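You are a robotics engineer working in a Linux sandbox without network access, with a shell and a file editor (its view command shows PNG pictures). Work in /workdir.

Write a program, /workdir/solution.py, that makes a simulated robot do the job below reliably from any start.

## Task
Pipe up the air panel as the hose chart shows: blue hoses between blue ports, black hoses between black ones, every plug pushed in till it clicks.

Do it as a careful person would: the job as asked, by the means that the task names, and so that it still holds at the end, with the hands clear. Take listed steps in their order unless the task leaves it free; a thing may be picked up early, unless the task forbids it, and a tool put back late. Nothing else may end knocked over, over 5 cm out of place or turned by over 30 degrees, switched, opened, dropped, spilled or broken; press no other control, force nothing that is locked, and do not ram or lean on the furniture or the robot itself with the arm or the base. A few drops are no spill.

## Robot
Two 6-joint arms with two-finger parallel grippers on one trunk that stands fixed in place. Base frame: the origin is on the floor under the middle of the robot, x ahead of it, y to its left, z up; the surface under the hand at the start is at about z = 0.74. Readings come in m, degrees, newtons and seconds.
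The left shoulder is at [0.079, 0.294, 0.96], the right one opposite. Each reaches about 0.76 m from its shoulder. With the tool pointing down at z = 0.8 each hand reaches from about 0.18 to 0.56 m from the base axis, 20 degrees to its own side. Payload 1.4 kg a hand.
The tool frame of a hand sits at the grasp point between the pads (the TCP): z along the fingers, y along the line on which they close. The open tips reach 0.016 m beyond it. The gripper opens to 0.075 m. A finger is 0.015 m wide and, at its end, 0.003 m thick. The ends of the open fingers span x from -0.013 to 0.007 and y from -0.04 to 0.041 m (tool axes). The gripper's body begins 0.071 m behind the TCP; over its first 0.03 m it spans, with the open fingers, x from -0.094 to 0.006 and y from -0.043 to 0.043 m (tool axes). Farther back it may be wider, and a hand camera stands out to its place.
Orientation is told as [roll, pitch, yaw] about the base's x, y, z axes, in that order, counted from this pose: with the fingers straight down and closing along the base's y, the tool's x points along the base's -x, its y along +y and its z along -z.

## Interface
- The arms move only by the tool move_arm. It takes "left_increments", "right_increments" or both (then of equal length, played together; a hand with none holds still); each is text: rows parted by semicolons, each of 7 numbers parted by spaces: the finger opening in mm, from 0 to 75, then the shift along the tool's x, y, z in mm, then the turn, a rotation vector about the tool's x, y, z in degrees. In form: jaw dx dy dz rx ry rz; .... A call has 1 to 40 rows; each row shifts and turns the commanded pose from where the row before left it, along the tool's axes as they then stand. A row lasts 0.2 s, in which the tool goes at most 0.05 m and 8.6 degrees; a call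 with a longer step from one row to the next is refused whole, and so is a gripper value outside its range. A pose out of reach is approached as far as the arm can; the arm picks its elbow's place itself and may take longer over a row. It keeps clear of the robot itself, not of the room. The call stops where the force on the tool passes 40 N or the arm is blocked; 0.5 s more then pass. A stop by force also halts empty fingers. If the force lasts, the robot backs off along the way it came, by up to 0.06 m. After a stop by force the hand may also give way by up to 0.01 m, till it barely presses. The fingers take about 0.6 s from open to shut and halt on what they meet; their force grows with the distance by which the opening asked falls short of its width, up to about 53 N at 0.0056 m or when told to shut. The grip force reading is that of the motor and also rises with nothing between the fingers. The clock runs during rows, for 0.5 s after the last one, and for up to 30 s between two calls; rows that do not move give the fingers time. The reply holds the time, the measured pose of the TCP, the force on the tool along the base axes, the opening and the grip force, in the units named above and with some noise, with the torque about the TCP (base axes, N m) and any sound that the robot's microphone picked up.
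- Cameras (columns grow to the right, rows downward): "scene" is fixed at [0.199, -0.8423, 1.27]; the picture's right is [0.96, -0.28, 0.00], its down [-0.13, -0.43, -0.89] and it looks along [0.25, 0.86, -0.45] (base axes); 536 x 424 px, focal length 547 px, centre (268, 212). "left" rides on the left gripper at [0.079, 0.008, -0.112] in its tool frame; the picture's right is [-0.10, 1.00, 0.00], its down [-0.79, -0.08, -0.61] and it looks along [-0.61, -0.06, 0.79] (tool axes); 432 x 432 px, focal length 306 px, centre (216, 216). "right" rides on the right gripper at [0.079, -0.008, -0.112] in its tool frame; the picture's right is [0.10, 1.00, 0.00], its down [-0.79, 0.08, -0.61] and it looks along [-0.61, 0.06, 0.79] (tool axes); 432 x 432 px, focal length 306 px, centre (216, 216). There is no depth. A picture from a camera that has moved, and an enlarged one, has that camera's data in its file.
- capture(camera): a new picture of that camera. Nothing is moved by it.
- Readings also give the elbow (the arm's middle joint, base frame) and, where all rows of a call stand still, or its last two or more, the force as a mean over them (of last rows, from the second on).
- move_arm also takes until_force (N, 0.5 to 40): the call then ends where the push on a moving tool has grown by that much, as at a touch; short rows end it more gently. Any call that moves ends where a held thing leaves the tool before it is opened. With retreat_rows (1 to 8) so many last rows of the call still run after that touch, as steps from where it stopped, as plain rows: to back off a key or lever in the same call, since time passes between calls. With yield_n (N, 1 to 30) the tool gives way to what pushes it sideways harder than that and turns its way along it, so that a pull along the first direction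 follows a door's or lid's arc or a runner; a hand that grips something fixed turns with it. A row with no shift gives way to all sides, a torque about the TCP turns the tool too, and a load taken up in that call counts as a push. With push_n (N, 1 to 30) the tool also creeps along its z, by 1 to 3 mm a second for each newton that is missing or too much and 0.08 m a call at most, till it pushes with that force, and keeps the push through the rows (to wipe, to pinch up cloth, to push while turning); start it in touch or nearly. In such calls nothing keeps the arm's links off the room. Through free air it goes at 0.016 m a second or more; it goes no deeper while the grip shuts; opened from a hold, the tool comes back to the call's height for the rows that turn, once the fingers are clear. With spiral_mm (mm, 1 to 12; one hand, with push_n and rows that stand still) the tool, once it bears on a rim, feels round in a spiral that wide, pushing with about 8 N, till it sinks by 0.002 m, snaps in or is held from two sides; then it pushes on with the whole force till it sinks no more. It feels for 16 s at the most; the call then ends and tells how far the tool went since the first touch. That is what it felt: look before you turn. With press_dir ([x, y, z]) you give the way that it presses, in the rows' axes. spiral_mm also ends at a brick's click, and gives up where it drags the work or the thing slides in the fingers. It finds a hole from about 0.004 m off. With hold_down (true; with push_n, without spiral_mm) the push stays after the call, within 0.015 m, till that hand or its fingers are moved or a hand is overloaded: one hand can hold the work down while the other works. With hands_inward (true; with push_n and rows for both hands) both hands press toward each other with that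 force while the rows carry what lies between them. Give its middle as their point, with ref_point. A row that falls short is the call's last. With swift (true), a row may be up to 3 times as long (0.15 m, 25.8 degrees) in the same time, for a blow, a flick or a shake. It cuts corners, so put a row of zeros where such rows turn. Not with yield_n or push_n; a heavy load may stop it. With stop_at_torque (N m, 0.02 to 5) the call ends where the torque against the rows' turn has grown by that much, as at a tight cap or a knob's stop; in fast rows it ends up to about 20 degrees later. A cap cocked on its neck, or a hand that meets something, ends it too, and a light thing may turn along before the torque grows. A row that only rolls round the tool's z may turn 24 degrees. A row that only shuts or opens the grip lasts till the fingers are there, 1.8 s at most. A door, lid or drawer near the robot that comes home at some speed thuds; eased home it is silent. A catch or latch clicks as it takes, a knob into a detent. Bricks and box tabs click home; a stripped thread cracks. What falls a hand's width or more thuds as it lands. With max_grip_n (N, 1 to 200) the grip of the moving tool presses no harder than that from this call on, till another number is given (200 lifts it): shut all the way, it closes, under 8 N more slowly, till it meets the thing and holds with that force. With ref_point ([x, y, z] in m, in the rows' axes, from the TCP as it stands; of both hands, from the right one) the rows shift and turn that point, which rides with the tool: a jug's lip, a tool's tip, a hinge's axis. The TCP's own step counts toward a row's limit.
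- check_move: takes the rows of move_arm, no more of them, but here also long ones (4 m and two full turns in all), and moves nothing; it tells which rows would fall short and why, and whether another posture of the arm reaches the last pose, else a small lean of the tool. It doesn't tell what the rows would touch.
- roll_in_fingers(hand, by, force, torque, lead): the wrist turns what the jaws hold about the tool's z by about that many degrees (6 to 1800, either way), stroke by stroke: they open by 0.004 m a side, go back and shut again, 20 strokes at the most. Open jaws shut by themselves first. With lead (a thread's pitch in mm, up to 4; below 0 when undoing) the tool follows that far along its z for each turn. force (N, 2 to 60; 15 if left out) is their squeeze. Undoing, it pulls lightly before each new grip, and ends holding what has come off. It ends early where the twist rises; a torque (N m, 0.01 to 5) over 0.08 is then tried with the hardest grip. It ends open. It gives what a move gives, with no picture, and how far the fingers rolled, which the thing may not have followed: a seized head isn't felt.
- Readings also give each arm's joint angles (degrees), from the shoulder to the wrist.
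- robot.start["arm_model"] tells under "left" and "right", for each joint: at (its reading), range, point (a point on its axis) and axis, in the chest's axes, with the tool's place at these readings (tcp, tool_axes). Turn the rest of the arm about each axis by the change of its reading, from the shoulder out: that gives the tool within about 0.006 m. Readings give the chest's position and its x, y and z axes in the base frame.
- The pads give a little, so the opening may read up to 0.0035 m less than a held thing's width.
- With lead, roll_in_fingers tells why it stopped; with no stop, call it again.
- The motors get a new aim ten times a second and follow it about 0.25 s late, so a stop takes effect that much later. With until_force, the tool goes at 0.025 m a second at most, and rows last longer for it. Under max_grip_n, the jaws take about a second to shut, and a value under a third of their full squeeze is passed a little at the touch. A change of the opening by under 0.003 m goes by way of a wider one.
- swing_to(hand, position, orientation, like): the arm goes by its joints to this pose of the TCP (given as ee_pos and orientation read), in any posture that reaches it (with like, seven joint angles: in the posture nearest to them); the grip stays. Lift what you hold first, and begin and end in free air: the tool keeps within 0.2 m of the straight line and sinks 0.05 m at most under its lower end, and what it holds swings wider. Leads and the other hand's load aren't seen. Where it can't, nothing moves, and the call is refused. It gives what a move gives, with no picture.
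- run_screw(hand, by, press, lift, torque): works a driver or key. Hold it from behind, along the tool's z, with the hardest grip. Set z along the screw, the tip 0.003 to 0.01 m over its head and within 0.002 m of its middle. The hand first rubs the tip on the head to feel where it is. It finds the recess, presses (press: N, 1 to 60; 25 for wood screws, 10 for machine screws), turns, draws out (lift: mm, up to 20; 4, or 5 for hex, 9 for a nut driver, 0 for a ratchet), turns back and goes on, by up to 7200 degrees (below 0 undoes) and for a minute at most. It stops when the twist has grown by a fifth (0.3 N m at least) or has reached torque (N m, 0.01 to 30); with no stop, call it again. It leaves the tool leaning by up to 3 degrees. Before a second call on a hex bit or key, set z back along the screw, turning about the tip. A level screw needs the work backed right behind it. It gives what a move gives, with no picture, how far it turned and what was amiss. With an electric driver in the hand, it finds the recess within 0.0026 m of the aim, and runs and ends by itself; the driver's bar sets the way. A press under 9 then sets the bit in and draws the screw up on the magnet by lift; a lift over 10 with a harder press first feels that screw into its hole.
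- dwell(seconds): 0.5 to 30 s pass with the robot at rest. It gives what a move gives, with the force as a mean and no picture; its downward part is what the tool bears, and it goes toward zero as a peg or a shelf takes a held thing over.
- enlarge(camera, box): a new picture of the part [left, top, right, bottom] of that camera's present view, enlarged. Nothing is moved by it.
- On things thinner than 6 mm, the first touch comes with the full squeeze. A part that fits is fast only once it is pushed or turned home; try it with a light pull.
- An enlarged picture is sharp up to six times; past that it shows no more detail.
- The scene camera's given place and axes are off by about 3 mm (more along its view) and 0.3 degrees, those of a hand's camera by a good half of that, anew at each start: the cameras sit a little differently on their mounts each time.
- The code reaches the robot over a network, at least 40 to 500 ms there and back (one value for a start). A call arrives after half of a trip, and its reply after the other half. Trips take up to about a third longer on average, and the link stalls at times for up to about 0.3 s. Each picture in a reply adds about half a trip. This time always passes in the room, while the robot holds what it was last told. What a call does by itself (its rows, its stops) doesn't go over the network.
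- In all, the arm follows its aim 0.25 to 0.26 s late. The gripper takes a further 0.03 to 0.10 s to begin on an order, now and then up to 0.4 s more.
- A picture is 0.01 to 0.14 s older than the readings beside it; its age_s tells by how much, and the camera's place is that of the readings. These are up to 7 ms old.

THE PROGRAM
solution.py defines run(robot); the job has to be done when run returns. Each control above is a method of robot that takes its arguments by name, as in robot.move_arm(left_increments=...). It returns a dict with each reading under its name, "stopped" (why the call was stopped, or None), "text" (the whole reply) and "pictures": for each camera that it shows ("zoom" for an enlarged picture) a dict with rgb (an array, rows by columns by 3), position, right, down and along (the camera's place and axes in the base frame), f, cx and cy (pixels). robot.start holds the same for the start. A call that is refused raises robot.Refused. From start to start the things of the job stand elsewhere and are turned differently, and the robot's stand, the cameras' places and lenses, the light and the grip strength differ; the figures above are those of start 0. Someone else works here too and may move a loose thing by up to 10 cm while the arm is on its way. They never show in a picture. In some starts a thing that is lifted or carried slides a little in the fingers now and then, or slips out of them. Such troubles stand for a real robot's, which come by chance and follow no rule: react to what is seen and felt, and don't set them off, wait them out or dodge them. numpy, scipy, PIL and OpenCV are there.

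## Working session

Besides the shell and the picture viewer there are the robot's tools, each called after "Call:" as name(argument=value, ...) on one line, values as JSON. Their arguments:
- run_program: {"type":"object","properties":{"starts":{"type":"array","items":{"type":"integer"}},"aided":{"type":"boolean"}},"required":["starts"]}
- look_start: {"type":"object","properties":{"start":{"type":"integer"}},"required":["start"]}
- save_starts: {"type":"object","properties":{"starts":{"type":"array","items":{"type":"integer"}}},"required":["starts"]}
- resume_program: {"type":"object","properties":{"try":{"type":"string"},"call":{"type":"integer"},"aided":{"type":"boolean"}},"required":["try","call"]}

Start 0 reads:
t: 0.0
left_ee_pos: [0.341, 0.2001, 0.9784]
left_orientation: [-0.5, -0.4, -0.5]
left_ft_force: [-1.4, 0.6, -0.6]
left_torque: [-0.03, -0.02, 0.01]
left_width: 0.0752
left_grip_force: 0.1
left_joint angles: [17.0, 14.5, 0.0, 88.6, 76.5, 89.6, 16.5]
left_elbow: [0.1442, 0.2751, 1.2171]
right_ee_pos: [0.2703, -0.052, 0.978]
right_orientation: [-0.1, -0.6, 0.5]
right_ft_force: [-0.4, -0.3, -0.5]
right_torque: [-0.01, 0.0, 0.01]
right_width: 0.075
right_grip_force: 0.1
right_joint angles: [44.6, 18.1, 0.0, 84.0, 77.6, 90.5, 44.0]
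right_elbow: [0.1337, -0.2271, 1.2099]
chest position: [-0.0002, 0.0001, 0.9599]
chest axes: [[1.0, 0.0, 0.0], [0.0, 1.0, 0.0], [0.0, 0.0, 1.0]]
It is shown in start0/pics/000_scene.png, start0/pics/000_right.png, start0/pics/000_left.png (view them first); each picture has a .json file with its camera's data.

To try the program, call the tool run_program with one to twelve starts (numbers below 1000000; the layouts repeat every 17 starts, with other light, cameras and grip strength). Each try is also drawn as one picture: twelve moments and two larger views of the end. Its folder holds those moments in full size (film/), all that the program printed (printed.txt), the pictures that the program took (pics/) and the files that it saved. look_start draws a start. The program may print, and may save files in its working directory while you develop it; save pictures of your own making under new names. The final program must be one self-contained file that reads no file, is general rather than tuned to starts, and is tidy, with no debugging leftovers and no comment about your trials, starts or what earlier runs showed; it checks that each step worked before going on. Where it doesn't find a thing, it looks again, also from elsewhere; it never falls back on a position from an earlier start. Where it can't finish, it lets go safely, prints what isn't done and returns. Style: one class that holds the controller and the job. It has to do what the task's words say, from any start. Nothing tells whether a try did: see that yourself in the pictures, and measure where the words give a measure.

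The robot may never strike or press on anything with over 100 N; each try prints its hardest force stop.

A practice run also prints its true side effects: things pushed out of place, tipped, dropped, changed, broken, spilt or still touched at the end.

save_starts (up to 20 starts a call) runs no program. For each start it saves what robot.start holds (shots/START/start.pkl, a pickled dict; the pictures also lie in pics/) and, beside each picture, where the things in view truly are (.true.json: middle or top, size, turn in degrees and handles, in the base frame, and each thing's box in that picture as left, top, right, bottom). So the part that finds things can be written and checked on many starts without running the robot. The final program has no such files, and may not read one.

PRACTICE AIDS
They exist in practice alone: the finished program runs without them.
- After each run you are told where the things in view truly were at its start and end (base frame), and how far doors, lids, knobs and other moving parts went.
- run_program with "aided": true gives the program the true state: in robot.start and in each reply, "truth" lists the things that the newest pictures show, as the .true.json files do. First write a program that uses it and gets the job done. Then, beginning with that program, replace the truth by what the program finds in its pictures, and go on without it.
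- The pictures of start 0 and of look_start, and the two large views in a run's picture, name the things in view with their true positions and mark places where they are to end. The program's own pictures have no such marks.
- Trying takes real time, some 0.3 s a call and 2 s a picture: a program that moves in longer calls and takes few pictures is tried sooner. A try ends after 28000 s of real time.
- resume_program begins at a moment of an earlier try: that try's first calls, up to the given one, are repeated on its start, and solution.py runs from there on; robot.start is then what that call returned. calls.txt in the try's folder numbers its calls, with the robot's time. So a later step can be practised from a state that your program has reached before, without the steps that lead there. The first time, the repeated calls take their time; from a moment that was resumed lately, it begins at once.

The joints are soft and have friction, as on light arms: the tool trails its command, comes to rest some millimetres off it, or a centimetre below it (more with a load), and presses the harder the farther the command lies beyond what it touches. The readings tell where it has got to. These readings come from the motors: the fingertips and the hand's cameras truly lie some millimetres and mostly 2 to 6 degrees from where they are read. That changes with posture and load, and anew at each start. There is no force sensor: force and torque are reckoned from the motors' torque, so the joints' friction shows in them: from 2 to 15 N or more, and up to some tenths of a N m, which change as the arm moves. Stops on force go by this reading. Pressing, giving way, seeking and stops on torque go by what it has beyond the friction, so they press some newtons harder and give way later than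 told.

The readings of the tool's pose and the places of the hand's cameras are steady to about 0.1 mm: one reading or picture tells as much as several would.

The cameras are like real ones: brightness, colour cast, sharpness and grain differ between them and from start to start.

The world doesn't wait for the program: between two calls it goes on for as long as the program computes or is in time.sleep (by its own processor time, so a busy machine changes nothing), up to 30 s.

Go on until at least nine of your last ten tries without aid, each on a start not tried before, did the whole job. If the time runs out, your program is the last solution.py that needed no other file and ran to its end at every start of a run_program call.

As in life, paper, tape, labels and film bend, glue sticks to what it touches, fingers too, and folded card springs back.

```bash
cd /workdir; ls -laR . | head -50; cat start0/pics/*.json; nproc; free -g; python3 -V; pip list 2>/dev/null
```

```text
.:
total 16
drwxr-xr-x  4 agent agent 4096 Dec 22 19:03 .
drwxr-xr-x 22 root  root  4096 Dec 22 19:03 ..
drwxr-xr-x  2 agent agent 4096 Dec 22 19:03 pics
drwxr-xr-x  3 agent agent 4096 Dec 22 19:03 start0

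./pics:
total 8
drwxr-xr-x 2 agent agent 4096 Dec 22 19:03 .
drwxr-xr-x 4 agent agent 4096 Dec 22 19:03 ..

./start0:
total 12
drwxr-xr-x 3 agent agent 4096 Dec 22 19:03 .
drwxr-xr-x 4 agent agent 4096 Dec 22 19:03 ..
drwxr-xr-x 2 agent agent 4096 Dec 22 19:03 pics

./start0/pics:
total 828
drwxr-xr-x 2 agent agent   4096 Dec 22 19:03 .
drwxr-xr-x 3 agent agent   4096 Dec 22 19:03 ..
-rw-r--r-- 1 agent agent    195 Jan  1  1970 000_left.json
-rw-r--r-- 1 agent agent 227623 Jan  1  1970 000_left.png
-rw-r--r-- 1 agent agent    196 Jan  1  1970 000_right.json
-rw-r--r-- 1 agent agent 249613 Jan  1  1970 000_right.png
-rw-r--r-- 1 agent agent    195 Jan  1  1970 000_scene.json
-rw-r--r-- 1 agent agent 347487 Jan  1  1970 000_scene.png
{"position": [0.2611, 0.2091, 1.091], "right": [0.1051, 0.9945, -0.0077], "down": [0.7831, -0.078, 0.617], "along": [0.613, -0.0709, -0.787], "f": 306.3, "cx": 216.0, "cy": 216.0, "age_s": 0.071}{"position": [0.1903, -0.0599, 1.0892], "right": [-0.1069, 0.9943, -0.0027], "down": [0.78, 0.0855, 0.62], "along": [0.6166, 0.0643, -0.7846], "f": 306.3, "cx": 216.0, "cy": 216.0, "age_s": 0.082}{"position": [0.199, -0.8423, 1.27], "right": [0.9598, -0.2807, 0.0], "down": [-0.1256, -0.4294, -0.8943], "along": [0.251, 0.8584, -0.4474], "f": 546.6, "cx": 268.0, "cy": 212.0, "age_s": 0.087}2
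               total        used        free      shared  buff/cache   available
Mem:               3           0           3           0           0           3
Swap:              0           0           0
Python 3.13.15
```

View /workdir/start0/pics/000_scene.png

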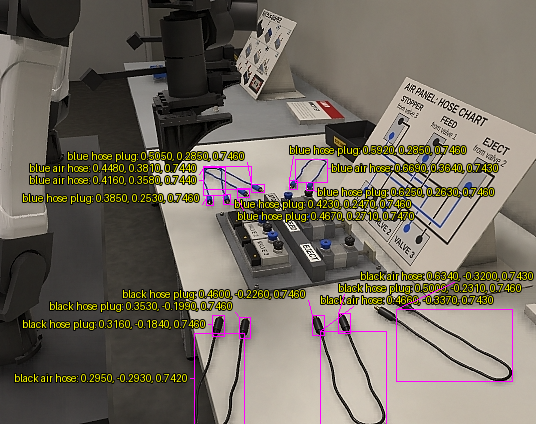

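View /workdir/start0/pics/000_right.png

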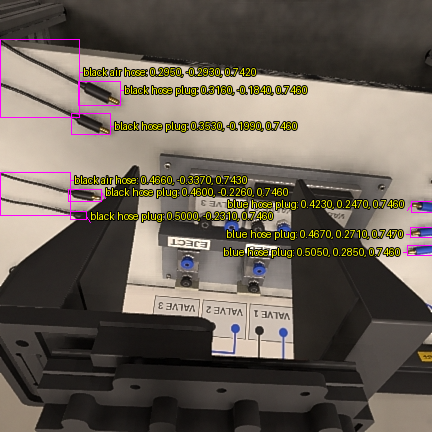

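View /workdir/start0/pics/000_left.png

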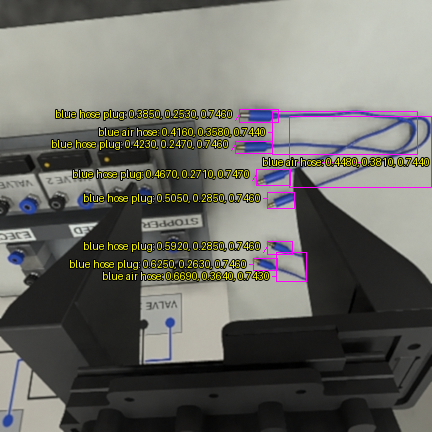

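Call:
save_starts(starts=[0,1,2,3,4,5,6,7,8,9,10,11,12,13,14,15,16])

```text
shots/0: start.pkl, pics/000_scene.true.json, pics/000_right.true.json, pics/000_left.true.json
shots/1: start.pkl, pics/000_scene.true.json, pics/000_right.true.json, pics/000_left.true.json
shots/2: start.pkl, pics/000_scene.true.json, pics/000_right.true.json, pics/000_left.true.json
shots/3: start.pkl, pics/000_scene.true.json, pics/000_right.true.json, pics/000_left.true.json
shots/4: start.pkl, pics/000_scene.true.json, pics/000_right.true.json, pics/000_left.true.json
shots/5: start.pkl, pics/000_scene.true.json, pics/000_right.true.json, pics/000_left.true.json
shots/6: start.pkl, pics/000_scene.true.json, pics/000_right.true.json, pics/000_left.true.json
shots/7: start.pkl, pics/000_scene.true.json, pics/000_right.true.json, pics/000_left.true.json
shots/8: start.pkl, pics/000_scene.true.json, pics/000_right.true.json, pics/000_left.true.json
shots/9: start.pkl, pics/000_scene.true.json, pics/000_right.true.json, pics/000_left.true.json
shots/10: start.pkl, pics/000_scene.true.json, pics/000_right.true.json, pics/000_left.true.json
shots/11: start.pkl, pics/000_scene.true.json, pics/000_right.true.json, pics/000_left.true.json
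shots/12: start.pkl, pics/000_scene.true.json, pics/000_right.true.json, pics/000_left.true.json
shots/13: start.pkl, pics/000_scene.true.json, pics/000_right.true.json, pics/000_left.true.json
shots/14: start.pkl, pics/000_scene.true.json, pics/000_right.true.json, pics/000_left.true.json
shots/15: start.pkl, pics/000_scene.true.json, pics/000_right.true.json, pics/000_left.true.json
shots/16: start.pkl, pics/000_scene.true.json, pics/000_right.true.json, pics/000_left.true.json
```

Call:
look_start(start=1)

```text
t: 0.0
left_ee_pos: [0.3104, 0.1279, 0.9782]
left_orientation: [0.0, -0.5, -0.6]
left_ft_force: [-0.1, 0.8, -0.7]
left_torque: [0.0, -0.02, 0.0]
left_width: 0.0753
left_grip_force: 0.1
left_joint angles: [30.5, 14.7, 0.0, 88.3, 76.5, 90.3, 29.9]
left_elbow: [0.1351, 0.2566, 1.2168]
right_ee_pos: [0.3102, -0.1245, 0.9786]
right_orientation: [0.6, -0.2, 0.4]
right_ft_force: [-0.6, -1.3, 0.4]
right_torque: [0.04, -0.02, 0.02]
right_width: 0.075
right_grip_force: 0.1
right_joint angles: [30.6, 15.0, 0.0, 87.8, 76.6, 89.6, 30.3]
right_elbow: [0.136, -0.2567, 1.216]
chest position: [-0.0, 0.0001, 0.9598]
chest axes: [[1.0, 0.0, 0.0], [0.0, 1.0, 0.0], [0.0, 0.0, 1.0]]
pictures: runs/002_start1/pics/000_scene.png, runs/002_start1/pics/000_right.png, runs/002_start1/pics/000_left.png
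```

```bash
cd /workdir; ls -R shots/0 runs; cat shots/0/pics/000_scene.true.json; echo; python3 -c "
import pickle
d=pickle.load(open('shots/0/start.pkl','rb'))
for k,v in d.items():
    if k=='pictures':
        for c,p in v.items(): print(c,{a:(b.shape if a=='rgb' else b) for a,b in p.items()})
    else: print(k,':',v)
"; python3 -c "
import numpy, scipy, cv2, PIL; print(numpy.__version__, scipy.__version__, cv2.__version__, PIL.__version__)
import importlib
for m in ['matplotlib','sklearn','torch','mujoco','skimage','numba']:
    try: importlib.import_module(m); print(m,'yes')
    except Exception as e: print(m,'no')
"; fc-list | head; which gcc g++ cc
```

```text
runs:
002_start1

runs/002_start1:
pics

runs/002_start1/pics:
000_left.json
000_left.png
000_right.json
000_right.png
000_scene.json
000_scene.png

shots/0:
pics
start.pkl

shots/0/pics:
000_left.json
000_left.png
000_left.true.json
000_right.json
000_right.png
000_right.true.json
000_scene.json
000_scene.png
000_scene.true.json
{"time_s": 0.0, "things": [{"name": "blue air hose", "centre": [0.416, 0.358, 0.744], "corners": [[0.388, 0.273, 0.746], [0.424, 0.267, 0.746], [0.445, 0.429, 0.743], [0.414, 0.435, 0.747]], "top_z": 0.747, "box": [203, 167, 225, 195]}, {"name": "blue hose plug", "centre": [0.385, 0.253, 0.746], "size": [0.013, 0.013, 0.044], "yaw": -6.0, "tilt": 90, "foot_top_z": [0.739, 0.754], "box": [206, 195, 213, 205]}, {"name": "blue hose plug", "centre": [0.423, 0.247, 0.746], "size": [0.013, 0.013, 0.044], "yaw": -3.0, "tilt": 90, "foot_top_z": [0.739, 0.754], "box": [223, 194, 230, 204]}, {"name": "black air hose", "centre": [0.295, -0.293, 0.742], "corners": [[0.255, -0.358, 0.736], [0.284, -0.37, 0.743], [0.346, -0.218, 0.746], [0.308, -0.203, 0.746]], "top_z": 0.746, "box": [194, 333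, 244, 424]}, {"name": "black hose plug", "centre": [0.316, -0.184, 0.746], "size": [0.013, 0.013, 0.044], "yaw": -22.0, "tilt": 90, "foot_top_z": [0.738, 0.754], "box": [212, 315, 224, 336]}, {"name": "black hose plug", "centre": [0.353, -0.199, 0.746], "size": [0.013, 0.013, 0.044], "yaw": -22.0, "tilt": 90, "foot_top_z": [0.738, 0.754], "box": [239, 317, 250, 338]}, {"name": "blue air hose", "centre": [0.448, 0.381, 0.744], "corners": [[0.408, 0.446, 0.742], [0.461, 0.29, 0.747], [0.497, 0.304, 0.746], [0.438, 0.456, 0.742]], "top_z": 0.747, "box": [203, 166, 251, 189]}, {"name": "blue hose plug", "centre": [0.467, 0.271, 0.747], "size": [0.013, 0.013, 0.044], "yaw": 9.0, "tilt": 90, "foot_top_z": [0.74, 0.753], "box": [237, 188, 249, 197]}, {"name": "blue hose plug", "centre": [0.505, 0.285, 0.746], "size": [0.013, 0.013, 0.044], "yaw": 22.0, "tilt": 90, "foot_top_z": [0.74, 0.753], "box": [251, 184, 264, 192]}, {"name": "black air hose", "centre": [0.466, -0.337, 0.743], "corners": [[0.442, -0.409, 0.742], [0.475, -0.413, 0.742], [0.497, -0.251, 0.746], [0.458, -0.246, 0.746]], "top_z": 0.747, "box": [320, 331, 386, 424]}, {"name": "black hose plug", "centre": [0.46, -0.226, 0.746], "size": [0.013, 0.013, 0.044], "yaw": -6.0, "tilt": 90, "foot_top_z": [0.74, 0.753], "box": [312, 315, 324, 335]}, {"name": "black hose plug", "centre": [0.5, -0.231, 0.746], "size": [0.013, 0.013, 0.044], "yaw": -4.0, "tilt": 90, "foot_top_z": [0.74, 0.753], "box": [338, 313, 350, 333]}, {"name": "blue air hose", "centre": [0.669, 0.364, 0.743], "corners": [[0.603, 0.301, 0.746], [0.636, 0.279, 0.746], [0.725, 0.416, 0.742], [0.7, 0.434, 0.742]], "top_z": 0.747, "box": [295, 159, 327, 182]}, {"name": "blue hose plug", "centre": [0.592, 0.285, 0.746], "size": [0.013, 0.013, 0.044], "yaw":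 142.0, "tilt": 90, "foot_top_z": [0.74, 0.753], "box": [289, 180, 297, 189]}, {"name": "blue hose plug", "centre": [0.625, 0.263, 0.746], "size": [0.013, 0.013, 0.044], "yaw": 144.0, "tilt": 90, "foot_top_z": [0.74, 0.753], "box": [306, 182, 313, 190]}, {"name": "black air hose", "centre": [0.634, -0.32, 0.743], "corners": [[0.58, -0.246, 0.746], [0.652, -0.394, 0.742], [0.681, -0.381, 0.742], [0.617, -0.23, 0.746]], "top_z": 0.747, "box": [396, 309, 512, 381]}]}
stopped : None
text : t: 0.0
left_ee_pos: [0.341, 0.2001, 0.9784]
left_orientation: [-0.5, -0.4, -0.5]
left_ft_force: [-1.4, 0.6, -0.6]
left_torque: [-0.03, -0.02, 0.01]
left_width: 0.0752
left_grip_force: 0.1
left_joint angles: [17.0, 14.5, 0.0, 88.6, 76.5, 89.6, 16.5]
left_elbow: [0.1442, 0.2751, 1.2171]
right_ee_pos: [0.2703, -0.052, 0.978]
right_orientation: [-0.1, -0.6, 0.5]
right_ft_force: [-0.4, -0.3, -0.5]
right_torque: [-0.01, 0.0, 0.01]
right_width: 0.075
right_grip_force: 0.1
right_joint angles: [44.6, 18.1, 0.0, 84.0, 77.6, 90.5, 44.0]
right_elbow: [0.1337, -0.2271, 1.2099]
chest position: [-0.0002, 0.0001, 0.9599]
chest axes: [[1.0, 0.0, 0.0], [0.0, 1.0, 0.0], [0.0, 0.0, 1.0]]
t : 0.0
left_ee_pos : [0.341, 0.2001, 0.9784]
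left_orientation : [-0.5, -0.4, -0.5]
left_ft_force : [-1.4, 0.6, -0.6]
left_torque : [-0.03, -0.02, 0.01]
left_width : 0.0752
left_grip_force : 0.1
left_joint angles : [17.0, 14.5, 0.0, 88.6, 76.5, 89.6, 16.5]
left_elbow : [0.1442, 0.2751, 1.2171]
right_ee_pos : [0.2703, -0.052, 0.978]
right_orientation : [-0.1, -0.6, 0.5]
right_ft_force : [-0.4, -0.3, -0.5]
right_torque : [-0.01, 0.0, 0.01]
right_width : 0.075
right_grip_force : 0.1
right_joint angles : [44.6, 18.1, 0.0, 84.0, 77.6, 90.5, 44.0]
right_elbow : [0.1337, -0.2271, 1.2099]
chest position : [-0.0002, 0.0001, 0.9599]
chest axes : [[1.0, 0.0, 0.0], [0.0, 1.0, 0.0], [0.0, 0.0, 1.0]]
scene {'position': array([ 0.199 , -0.8423,  1.27  ]), 'right': array([ 0.9598, -0.2807,  0.    ]), 'down': array([-0.1256, -0.4294, -0.8943]), 'along': array([ 0.251 ,  0.8584, -0.4474]), 'f': 546.6, 'cx': 268.0, 'cy': 212.0, 'age_s': 0.087, 'rgb': (424, 536, 3)}
right {'position': array([ 0.1903, -0.0599,  1.0892]), 'right': array([-0.1069,  0.9943, -0.0027]), 'down': array([0.78  , 0.0855, 0.62  ]), 'along': array([ 0.6166,  0.0643, -0.7846]), 'f': 306.3, 'cx': 216.0, 'cy': 216.0, 'age_s': 0.082, 'rgb': (432, 432, 3)}
left {'position': array([0.2611, 0.2091, 1.091 ]), 'right': array([ 0.1051,  0.9945, -0.0077]), 'down': array([ 0.7831, -0.078 ,  0.617 ]), 'along': array([ 0.613 , -0.0709, -0.787 ]), 'f': 306.3, 'cx': 216.0, 'cy': 216.0, 'age_s': 0.071, 'rgb': (432, 432, 3)}
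arm_model : {'left': {'at': [16.99, 14.46, 0.0, 88.55, 76.51, 89.64, 16.51], 'range': [[-148.0, 173.0], [-88.0, 118.0], [0.0, 0.0], [2.0, 175.0], [-88.0, 88.0], [2.0, 178.0], [-118.0, 118.0]], 'point': [[0.06, 0.3, -0.0409], [0.0791, 0.2941, 0.0], [0.0791, 0.2941, 0.0], [0.1422, 0.2749, 0.2556], [0.3834, 0.2012, 0.2589], [0.4217, 0.1895, 0.1853], [0.3842, 0.2007, 0.1496]], 'axis': [[0.0, 0.0, -1.0], [0.2922, 0.9564, 0.0], [0.0, 0.0, 0.0], [0.2922, 0.9564, 0.0], [0.2922, 0.9564, 0.0], [0.9563, -0.2922, 0.0083], [-0.0061, 0.0084, 0.9999]], 'slides': [False, False, False, False, False, False, False], 'tcp': [0.341, 0.2, 0.0184], 'tool_axes': [[-0.9999, 0.0083, -0.0062], [0.0083, 0.9999, -0.0084], [0.0061, -0.0084, -0.9999]]}, 'right': {'at': [44.57, 18.06, 0.0, 83.96, 77.61, 90.49, 44.04], 'range': [[-148.0, 173.0], [-88.0, 118.0], [0.0, 0.0], [2.0, 175.0], [-88.0, 88.0], [2.0, 178.0], [-118.0, 118.0]], 'point': [[0.06, -0.3, -0.0409], [0.0742, -0.2859, 0.0], [0.0742, -0.2859, 0.0], [0.1325, -0.2285, 0.251], [0.3121, -0.0516, 0.2587], [0.3406, -0.0235, 0.1849], [0.3129, -0.0513, 0.1494]], 'axis': [[0.0, 0.0, 1.0], [-0.7018, 0.7124, 0.0], [0.0, 0.0, 0.0], [-0.7018, 0.7124, 0.0], [-0.7018, 0.7124, 0.0], [-0.7123, -0.7018, -0.0066], [0.0107, -0.0014, -0.9999]], 'slides': [False, False, False, False, False, False, False], 'tcp': [0.2703, -0.0519, 0.0179], 'tool_axes': [[-0.9999, -0.0092, -0.0107], [-0.0092, 1.0, -0.0015], [0.0107, -0.0014, -0.9999]]}}
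2.3.5 1.16.1 4.12.0 12.3.0
matplotlib no
sklearn no
torch no
mujoco yes
skimage no
numba nobash: fc-list: command not found
which: no gcc in (/usr/local/sbin:/usr/local/bin:/usr/sbin:/usr/bin:/sbin:/bin)
which: no g++ in (/usr/local/sbin:/usr/local/bin:/usr/sbin:/usr/bin:/sbin:/bin)
which: no cc in (/usr/local/sbin:/usr/local/bin:/usr/sbin:/usr/bin:/sbin:/bin)
```

View /workdir/runs/002_start1/pics/000_scene.png

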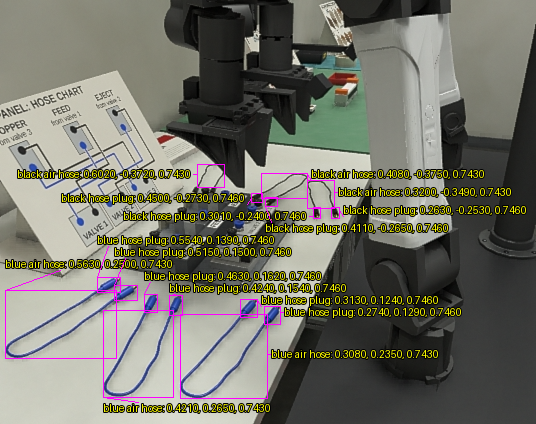

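```bash
cd /workdir; mkdir -p tmp; cat > tmp/mont.py <<'E'
import pickle, numpy as np, cv2
from PIL import Image
ims=[]
for s in range(17):
    d=pickle.load(open(f'shots/{s}/start.pkl','rb'))
    p=d['pictures']['scene']
    print(s,p['position'],p['along'],p['f'],p['rgb'].shape, d['pictures']['left']['f'],d['pictures']['left']['rgb'].shape, d['left_ee_pos'],d['right_ee_pos'],d['chest position'])
    im=p['rgb'].copy(); cv2.putText(im,str(s),(5,25),0,1,(255,255,0),2); ims.append(im)
for k in range(3):
    sub=ims[k*6:k*6+6]
    H=max(i.shape[0] for i in sub);W=max(i.shape[1] for i in sub)
    M=np.zeros((2*H,3*W,3),np.uint8)
    for j,i in enumerate(sub): M[(j//3)*H:(j//3)*H+i.shape[0],(j%3)*W:(j%3)*W+i.shape[1]]=i
    Image.fromarray(M).save(f'tmp/m{k}.png')
E
python3 tmp/mont.py
```

```text
0 [ 0.199  -0.8423  1.27  ] [ 0.251   0.8584 -0.4474] 546.6 (424, 536, 3) 306.3 (432, 432, 3) [0.341, 0.2001, 0.9784] [0.2703, -0.052, 0.978] [-0.0002, 0.0001, 0.9599]
1 [0.0652 0.7641 1.2311] [ 0.2971 -0.8547 -0.4257] 534.1 (424, 536, 3) 306.3 (432, 432, 3) [0.3104, 0.1279, 0.9782] [0.3102, -0.1245, 0.9786] [-0.0, 0.0001, 0.9598]
2 [0.2417 1.1621 1.3081] [ 0.1277 -0.916  -0.3803] 582.5 (424, 536, 3) 306.3 (432, 432, 3) [0.3409, 0.2034, 0.9782] [0.2634, -0.0799, 1.0213] [-0.0002, -0.0001, 0.9601]
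3 [-0.2122 -1.5968  1.1769] [ 0.3995  0.8916 -0.2131] 582.5 (424, 536, 3) 306.3 (432, 432, 3) [0.2749, 0.4352, 0.9753] [0.2411, -0.4829, 0.977] [0.0001, 0.0, 0.9601]
4 [ 0.1474 -0.9182  1.2578] [ 0.2734  0.8459 -0.458 ] 522.8 (424, 536, 3) 306.3 (432, 432, 3) [0.2751, 0.4354, 0.9768] [0.2949, -0.1566, 0.9781] [0.0001, 0.0, 0.9599]
5 [0.1345 0.7918 1.1473] [ 0.3546 -0.8749 -0.3299] 541.8 (424, 536, 3) 306.3 (432, 432, 3) [0.2994, 0.1514, 0.978] [0.2808, -0.4336, 0.9775] [-0.0, 0.0002, 0.96]
6 [-0.0978 -1.1885  1.2824] [ 0.3419  0.8813 -0.3263] 582.5 (424, 536, 3) 306.3 (432, 432, 3) [0.2985, 0.1532, 0.9783] [0.2754, -0.4421, 1.0181] [-0.0002, -0.0002, 0.9599]
7 [ 0.1134 -0.9285  1.0757] [ 0.2856  0.9319 -0.2238] 476.1 (424, 536, 3) 306.3 (432, 432, 3) [0.311, 0.1264, 0.9781] [0.3134, -0.1172, 0.9787] [0.0001, -0.0, 0.9602]
8 [0.0681 1.0447 1.3528] [ 0.2979 -0.8559 -0.4227] 582.5 (424, 536, 3) 306.3 (432, 432, 3) [0.2939, 0.1584, 0.9782] [0.3191, -0.0999, 0.9784] [-0.0002, -0.0001, 0.96]
9 [-0.2031 -1.1352  1.207 ] [ 0.5065  0.8189 -0.2699] 582.5 (424, 536, 3) 306.3 (432, 432, 3) [0.2617, 0.0765, 1.0251] [0.3075, -0.1359, 0.9788] [-0.0001, 0.0001, 0.96]
10 [ 0.2101 -0.8278  1.2756] [ 0.2144  0.8612 -0.4608] 540.5 (424, 536, 3) 306.3 (432, 432, 3) [0.3294, 0.221, 0.9779] [0.2658, -0.0696, 1.0161] [0.0001, 0.0001, 0.9597]
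11 [ 0.0121 -0.8523  1.1732] [ 0.3319  0.8803 -0.3391] 572.1 (424, 536, 3) 306.3 (432, 432, 3) [0.2943, 0.1611, 1.0079] [0.2666, -0.0644, 0.9783] [-0.0003, 0.0001, 0.9598]
12 [ 0.3462 -0.9456  1.1055] [ 0.1426  0.9514 -0.2729] 567.2 (424, 536, 3) 306.3 (432, 432, 3) [0.3443, 0.1948, 0.9785] [0.2673, -0.4552, 0.9773] [0.0, 0.0, 0.9601]
13 [ 0.4102 -0.9866  1.1715] [-0.0909  0.9191 -0.3835] 457.9 (424, 536, 3) 306.3 (432, 432, 3) [0.2697, 0.0532, 0.9782] [0.2994, -0.2581, 0.9778] [0.0, 0.0001, 0.9599]
14 [ 0.4935 -0.9249  1.2335] [-0.2246  0.8555 -0.4665] 427.9 (424, 536, 3) 306.3 (432, 432, 3) [0.2726, 0.4383, 0.9768] [0.3087, -0.1332, 0.9789] [-0.0001, 0.0002, 0.96]
15 [0.1044 0.8234 1.1774] [ 0.3891 -0.8299 -0.3999] 582.5 (424, 536, 3) 306.3 (432, 432, 3) [0.3312, 0.2152, 0.9783] [0.2678, -0.0542, 0.9788] [0.0, -0.0001, 0.9597]
16 [0.2114 0.7519 1.2311] [ 0.1708 -0.8667 -0.4687] 519.4 (424, 536, 3) 306.3 (432, 432, 3) [0.3003, 0.1461, 1.0212] [0.3105, -0.1231, 0.9787] [0.0, 0.0001, 0.96]
```

View /workdir/tmp/m0.png

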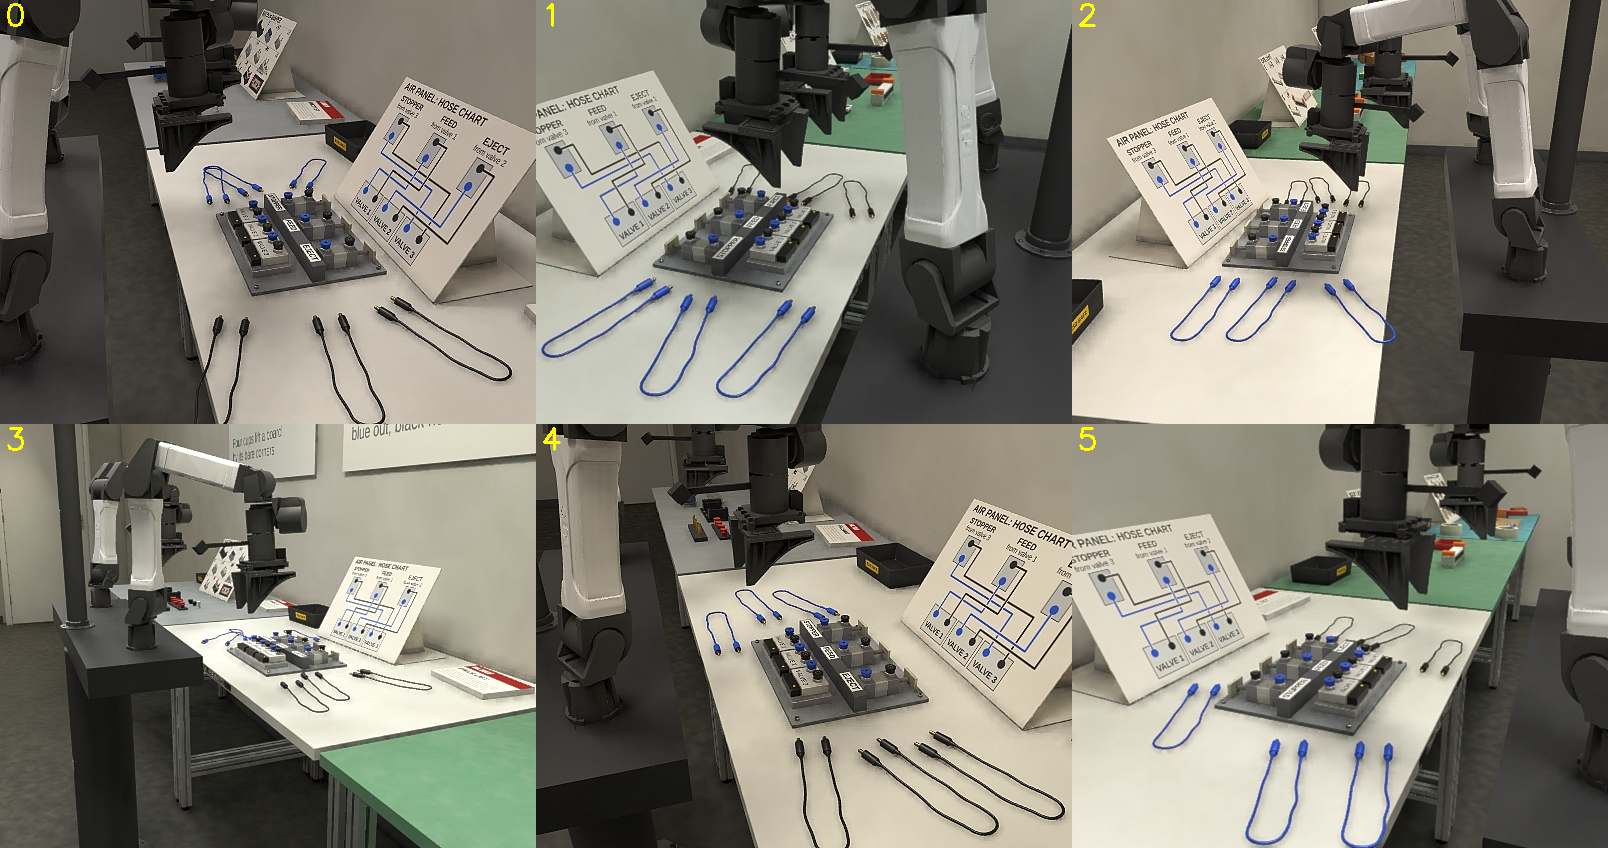

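View /workdir/tmp/m1.png

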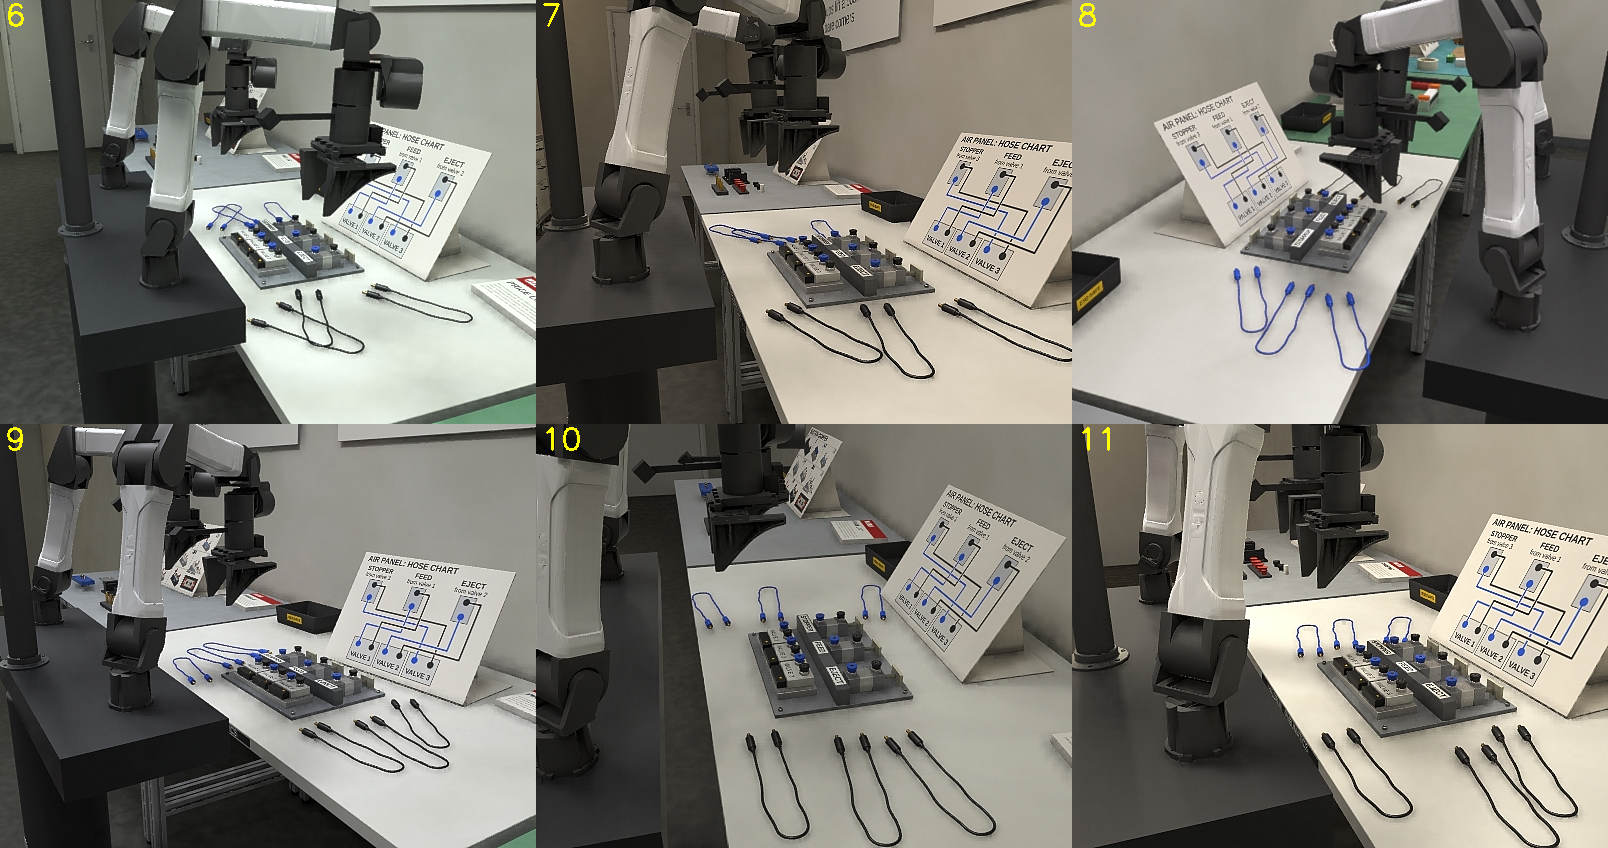

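View /workdir/tmp/m2.png

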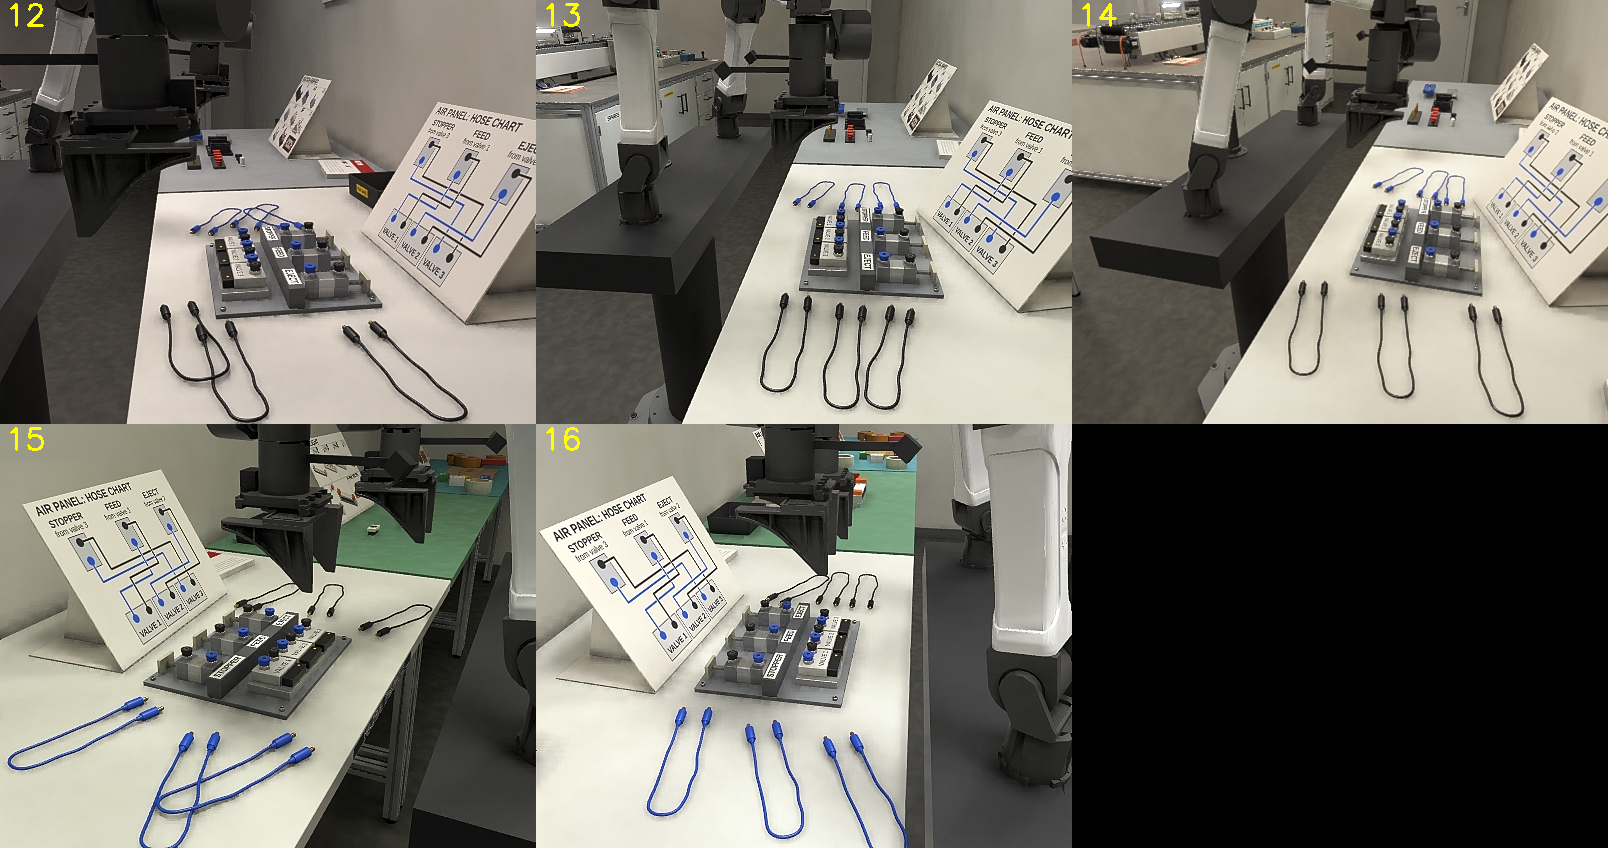

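```bash
cd /workdir; cat > tmp/t.py <<'E'
import json
for s in range(17):
    names={}
    for c in ['scene','left','right']:
        for t in json.load(open(f'shots/{s}/pics/000_{c}.true.json'))['things']:
            names[(t['name'],tuple(t['centre']))]=t
    print(s,set(k[0] for k in names) if s==0 else '')
    for col in ['blue','black']:
        print('  ',col,[(k[1][0],k[1][1],k[1][2],int(t['yaw'])) for k,t in sorted(names.items()) if k[0]==col+' hose plug'])
E
python3 tmp/t.py
cat > solution.py <<'E'
import numpy as np
from PIL import Image
def run(robot):
    print([k for k in robot.start.keys()], [m for m in dir(robot) if not m.startswith('_')])
    print(robot.start.get('truth'))
    for i,box in enumerate([[200,180,400,300],[215,195,305,265],[280,190,370,270],[340,70,536,300],[300,290,420,350]]):
        r=robot.enlarge(camera='scene',box=box)
        print(r['text']); p=r['pictures']['zoom']; print({k:(v.shape if k=='rgb' else v) for k,v in p.items()})
    r=robot.enlarge(camera='left',box=[230,90,310,170])
    p=r['pictures']['zoom']; print({k:(v.shape if k=='rgb' else v) for k,v in p.items()})
    r=robot.enlarge(camera='right',box=[160,150,300,300])
    r=robot.enlarge(camera='left',box=[0,100,200,300])
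    r=robot.move_arm(left_increments='40 0 0 0 0 0 0')
    print(r['text'], r['pictures'].keys())
    r=robot.check_move(left_increments='40 0 0 100 0 0 0; 40 0 0 0 0 -90 0')
    print(r)
E
```

```text
0 {'black air hose', 'black hose plug', 'blue air hose', 'blue hose plug'}
   blue [(0.385, 0.253, 0.746, -6), (0.423, 0.247, 0.746, -3), (0.467, 0.271, 0.747, 9), (0.505, 0.285, 0.746, 22), (0.592, 0.285, 0.746, 142), (0.625, 0.263, 0.746, 144)]
   black [(0.316, -0.184, 0.746, -22), (0.353, -0.199, 0.746, -22), (0.46, -0.226, 0.746, -6), (0.5, -0.231, 0.746, -4)]
1 
   blue [(0.274, 0.129, 0.746, 168), (0.313, 0.124, 0.746, 170), (0.424, 0.154, 0.746, -173), (0.463, 0.162, 0.746, -170), (0.515, 0.15, 0.746, 160), (0.554, 0.139, 0.746, 163)]
   black [(0.263, -0.253, 0.746, 22), (0.301, -0.24, 0.746, 24), (0.411, -0.265, 0.746, -10), (0.45, -0.273, 0.746, -8)]
2 
   blue [(0.358, 0.18, 0.746, -146), (0.392, 0.202, 0.746, -147), (0.468, 0.2, 0.746, 165), (0.507, 0.192, 0.746, 167), (0.578, 0.206, 0.746, 170), (0.618, 0.203, 0.746, 173)]
   black [(0.378, -0.246, 0.746, 0), (0.418, -0.247, 0.746, 2), (0.457, -0.271, 0.746, 19), (0.495, -0.26, 0.746, 21)]
3 
   blue [(0.357, 0.156, 0.746, 131), (0.486, 0.123, 0.746, 167), (0.511, 0.127, 0.747, -154)]
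   black [(0.388, -0.369, 0.746, -5), (0.428, -0.373, 0.746, -3), (0.469, -0.321, 0.746, -4), (0.509, -0.325, 0.746, -2), (0.6, -0.366, 0.746, 29), (0.636, -0.347, 0.746, 31)]
4 
   blue [(0.263, 0.016, 0.746, 174), (0.303, 0.015, 0.746, 176), (0.381, 0.129, 0.746, -176), (0.421, 0.135, 0.746, -174), (0.511, 0.1, 0.746, -162), (0.548, 0.116, 0.746, -159)]
   black [(0.33, -0.325, 0.746, -10), (0.37, -0.333, 0.746, -8), (0.421, -0.376, 0.746, 24), (0.458, -0.361, 0.746, 26)]
5 
   blue [(0.32, 0.162, 0.746, -169), (0.359, 0.172, 0.746, -167), (0.434, 0.198, 0.746, -165), (0.472, 0.211, 0.746, -163), (0.662, 0.078, 0.746, -166), (0.7, 0.091, 0.746, -164)]
   black [(0.308, -0.158, 0.746, 0), (0.348, -0.159, 0.746, 3), (0.475, -0.233, 0.746, -13), (0.514, -0.243, 0.746, -11)]
6 
   blue [(0.287, 0.219, 0.746, -32), (0.319, 0.198, 0.746, -33), (0.386, 0.188, 0.747, -155), (0.417, 0.2, 0.746, -165), (0.475, 0.178, 0.746, 170), (0.514, 0.174, 0.746, 172)]
   black [(0.23, -0.303, 0.746, 41), (0.3, -0.264, 0.747, 12), (0.345, -0.226, 0.746, 163), (0.383, -0.243, 0.746, 161)]
7 
   blue [(0.33, 0.186, 0.746, -147), (0.363, 0.207, 0.746, -147), (0.384, 0.138, 0.746, -152), (0.417, 0.16, 0.746, -150), (0.497, 0.162, 0.746, 167), (0.537, 0.157, 0.746, 170)]
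   black [(0.276, -0.241, 0.746, 28), (0.312, -0.224, 0.746, -161), (0.42, -0.266, 0.746, 161), (0.46, -0.274, 0.746, -9)]
8 
   blue [(0.351, 0.172, 0.746, -152), (0.386, 0.191, 0.746, -153), (0.431, 0.173, 0.746, 12), (0.471, 0.176, 0.746, -175), (0.557, 0.144, 0.746, -149), (0.591, 0.166, 0.746, -148)]
   black [(0.33, -0.288, 0.746, -11), (0.369, -0.297, 0.746, -9), (0.431, -0.287, 0.746, -7), (0.471, -0.293, 0.746, -5)]
9 
   blue [(0.308, 0.027, 0.746, 167), (0.347, 0.021, 0.746, 169), (0.428, 0.078, 0.746, -174), (0.467, 0.085, 0.746, -172), (0.531, 0.112, 0.746, -160), (0.568, 0.129, 0.746, -157)]
   black [(0.373, -0.342, 0.746, 11), (0.412, -0.336, 0.746, 13), (0.479, -0.366, 0.746, -1), (0.519, -0.368, 0.746, 1)]
10 
   blue [(0.258, 0.247, 0.746, -176), (0.298, 0.253, 0.746, -174), (0.38, 0.252, 0.746, 168), (0.419, 0.247, 0.746, 171), (0.609, 0.213, 0.746, 161), (0.647, 0.2, 0.746, 161)]
   black [(0.286, -0.179, 0.746, 3), (0.326, -0.178, 0.746, 5), (0.416, -0.215, 0.746, -4), (0.456, -0.219, 0.746, -2)]
11 
   blue [(0.322, 0.196, 0.746, 160), (0.361, 0.185, 0.746, 162), (0.407, 0.211, 0.746, 157), (0.445, 0.198, 0.746, 159), (0.516, 0.197, 0.746, 145), (0.55, 0.176, 0.746, 147)]
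   black [(0.256, -0.158, 0.746, 2), (0.296, -0.157, 0.746, 5), (0.416, -0.263, 0.746, -8), (0.456, -0.27, 0.746, -6)]
12 
   blue [(0.368, 0.182, 0.746, 153), (0.405, 0.165, 0.746, 155), (0.453, 0.209, 0.746, -26), (0.499, 0.181, 0.747, -41), (0.551, 0.157, 0.746, 26), (0.588, 0.172, 0.746, 19)]
   black [(0.315, -0.198, 0.746, 11), (0.354, -0.191, 0.746, -171), (0.363, -0.267, 0.746, 8), (0.403, -0.262, 0.746, 11)]
13 
   blue [(0.285, 0.081, 0.746, 159), (0.324, 0.07, 0.746, 162), (0.4, 0.062, 0.746, 169), (0.44, 0.058, 0.746, 172), (0.495, 0.074, 0.746, 179), (0.535, 0.076, 0.746, -179)]
   black [(0.316, -0.361, 0.746, 2), (0.355, -0.366, 0.746, 3), (0.407, -0.381, 0.746, 15), (0.443, -0.384, 0.746, -6)]
14 
   blue [(0.31, 0.146, 0.746, 151), (0.347, 0.129, 0.746, 153), (0.429, 0.122, 0.746, 167), (0.469, 0.116, 0.746, 170), (0.5, 0.091, 0.746, 177), (0.54, 0.091, 0.746, 178)]
   black [(0.264, -0.338, 0.746, 14), (0.303, -0.329, 0.746, 17), (0.409, -0.338, 0.746, 12), (0.449, -0.33, 0.746, 14)]
15 
   blue [(0.331, 0.255, 0.746, -23), (0.365, 0.235, 0.746, -23), (0.446, 0.277, 0.747, -119), (0.478, 0.292, 0.746, 14), (0.563, 0.253, 0.746, 155), (0.601, 0.239, 0.746, 157)]
   black [(0.341, -0.175, 0.746, -18), (0.379, -0.189, 0.746, -16), (0.466, -0.23, 0.746, 11), (0.505, -0.223, 0.746, 13)]
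16 
   blue [(0.252, 0.164, 0.746, -159), (0.288, 0.181, 0.746, -157), (0.369, 0.158, 0.746, -161), (0.406, 0.174, 0.746, -158), (0.482, 0.147, 0.746, -174), (0.522, 0.154, 0.746, -172)]
   black [(0.271, -0.308, 0.746, 1), (0.311, -0.308, 0.746, 3), (0.347, -0.309, 0.746, 5), (0.387, -0.312, 0.746, -3)]
```

Call:
run_program(starts=[0], aided=true)

```text
start 0: the program ran to its end; ended at 3 s after 10 calls; force stops 0; side effects: none; picture: runs/003_start0/film.png
truly, at the start (base frame, m): blue air hose middle [0.416, 0.358, 0.744]; blue hose plug middle [0.385, 0.253, 0.746], turned -6.0 degrees; blue hose plug middle [0.423, 0.247, 0.746], turned -3.0 degrees; black air hose middle [0.295, -0.293, 0.742]; black hose plug middle [0.316, -0.184, 0.746], turned -22.0 degrees; black hose plug middle [0.353, -0.199, 0.746], turned -22.0 degrees; blue air hose middle [0.448, 0.381, 0.744]; blue hose plug middle [0.467, 0.271, 0.747], turned 9.0 degrees; blue hose plug middle [0.505, 0.285, 0.746], turned 22.0 degrees; black air hose middle [0.466, -0.337, 0.743]; black hose plug middle [0.46, -0.226, 0.746], turned -6.0 degrees; black hose plug middle [0.5, -0.231, 0.746], turned -4.0 degrees; blue air hose middle [0.669, 0.364, 0.743]; blue hose plug middle [0.592, 0.285, 0.746], turned 142.0 degrees; blue hose plug middle [0.625, 0.263, 0.746], turned 144.0 degrees; black air hose middle [0.634, -0.32, 0.743]
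truly, at the end (base frame, m): blue air hose middle [0.416, 0.358, 0.744]; blue hose plug middle [0.385, 0.253, 0.746], turned -6.0 degrees; blue hose plug middle [0.423, 0.247, 0.746], turned -3.0 degrees; black air hose middle [0.295, -0.293, 0.742]; black hose plug middle [0.316, -0.184, 0.746], turned -22.0 degrees; black hose plug middle [0.353, -0.199, 0.746], turned -22.0 degrees; blue air hose middle [0.448, 0.381, 0.744]; blue hose plug middle [0.467, 0.271, 0.747], turned 9.0 degrees; blue hose plug middle [0.505, 0.285, 0.746], turned 22.0 degrees; black air hose middle [0.466, -0.337, 0.743]; black hose plug middle [0.46, -0.226, 0.746], turned -6.0 degrees; black hose plug middle [0.5, -0.231, 0.746], turned -4.0 degrees; blue air hose middle [0.669, 0.364, 0.743]; blue hose plug middle [0.592, 0.285, 0.746], turned 142.0 degrees; blue hose plug middle [0.625, 0.263, 0.746], turned 144.0 degrees; black air hose middle [0.634, -0.32, 0.743]
0.746], [0.424, 0.267, 0.746], [0.445, 0.429, 0.743], [0.414, 0.435, 0.747]], 'top_z': 0.747}, {'name': 'blue hose plug', 'centre': [0.385, 0.253, 0.746], 'size': [0.013, 0.013, 0.044], 'yaw': -6.0, 'tilt': 90, 'foot_top_z': [0.739, 0.754]}, {'name': 'blue hose plug', 'centre': [0.423, 0.247, 0.746], 'size': [0.013, 0.013, 0.044], 'yaw': -3.0, 'tilt': 90, 'foot_top_z': [0.739, 0.754]}, {'name': 'black air hose', 'centre': [0.295, -0.293, 0.742], 'corners': [[0.255, -0.358, 0.736], [0.284, -0.37, 0.743], [0.346, -0.218, 0.746], [0.308, -0.203, 0.746]], 'top_z': 0.746}, {'name': 'black hose plug', 'centre': [0.316, -0.184, 0.746], 'size': [0.013, 0.013, 0.044], 'yaw': -22.0, 'tilt': 90, 'foot_top_z': [0.738, 0.754]}, {'name': 'black hose plug', 'centre': [0.353, -0.199, 0.746], 'size': [0.013, 0.013, 0.044], 'yaw': -22.0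, 'tilt': 90, 'foot_top_z': [0.738, 0.754]}, {'name': 'blue air hose', 'centre': [0.448, 0.381, 0.744], 'corners': [[0.408, 0.446, 0.742], [0.461, 0.29, 0.747], [0.497, 0.304, 0.746], [0.438, 0.456, 0.742]], 'top_z': 0.747}, {'name': 'blue hose plug', 'centre': [0.467, 0.271, 0.747], 'size': [0.013, 0.013, 0.044], 'yaw': 9.0, 'tilt': 90, 'foot_top_z': [0.74, 0.753]}, {'name': 'blue hose plug', 'centre': [0.505, 0.285, 0.746], 'size': [0.013, 0.013, 0.044], 'yaw': 22.0, 'tilt': 90, 'foot_top_z': [0.74, 0.753]}, {'name': 'black air hose', 'centre': [0.466, -0.337, 0.743], 'corners': [[0.442, -0.409, 0.742], [0.475, -0.413, 0.742], [0.497, -0.251, 0.746], [0.458, -0.246, 0.746]], 'top_z': 0.747}, {'name': 'black hose plug', 'centre': [0.46, -0.226, 0.746], 'size': [0.013, 0.013, 0.044], 'yaw': -6.0, 'tilt': 90, 'foot_top_z': [0.74, 0.753]}, {'name': 'black hose plug', 'centre': [0.5, -0.231, 0.746], 'size': [0.013, 0.013, 0.044], 'yaw': -4.0, 'tilt': 90, 'foot_top_z': [0.74, 0.753]}, {'name': 'blue air hose', 'centre': [0.669, 0.364, 0.743], 'corners': [[0.603, 0.301, 0.746], [0.636, 0.279, 0.746], [0.725, 0.416, 0.742], [0.7, 0.434, 0.742]], 'top_z': 0.747}, {'name': 'blue hose plug', 'centre': [0.592, 0.285, 0.746], 'size': [0.013, 0.013, 0.044], 'yaw': 142.0, 'tilt': 90, 'foot_top_z': [0.74, 0.753]}, {'name': 'blue hose plug', 'centre': [0.625, 0.263, 0.746], 'size': [0.013, 0.013, 0.044], 'yaw': 144.0, 'tilt': 90, 'foot_top_z': [0.74, 0.753]}, {'name': 'black air hose', 'centre': [0.634, -0.32, 0.743], 'corners': [[0.58, -0.246, 0.746], [0.652, -0.394, 0.742], [0.681, -0.381, 0.742], [0.617, -0.23, 0.746]], 'top_z': 0.747}], 'pictures': {}}
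```

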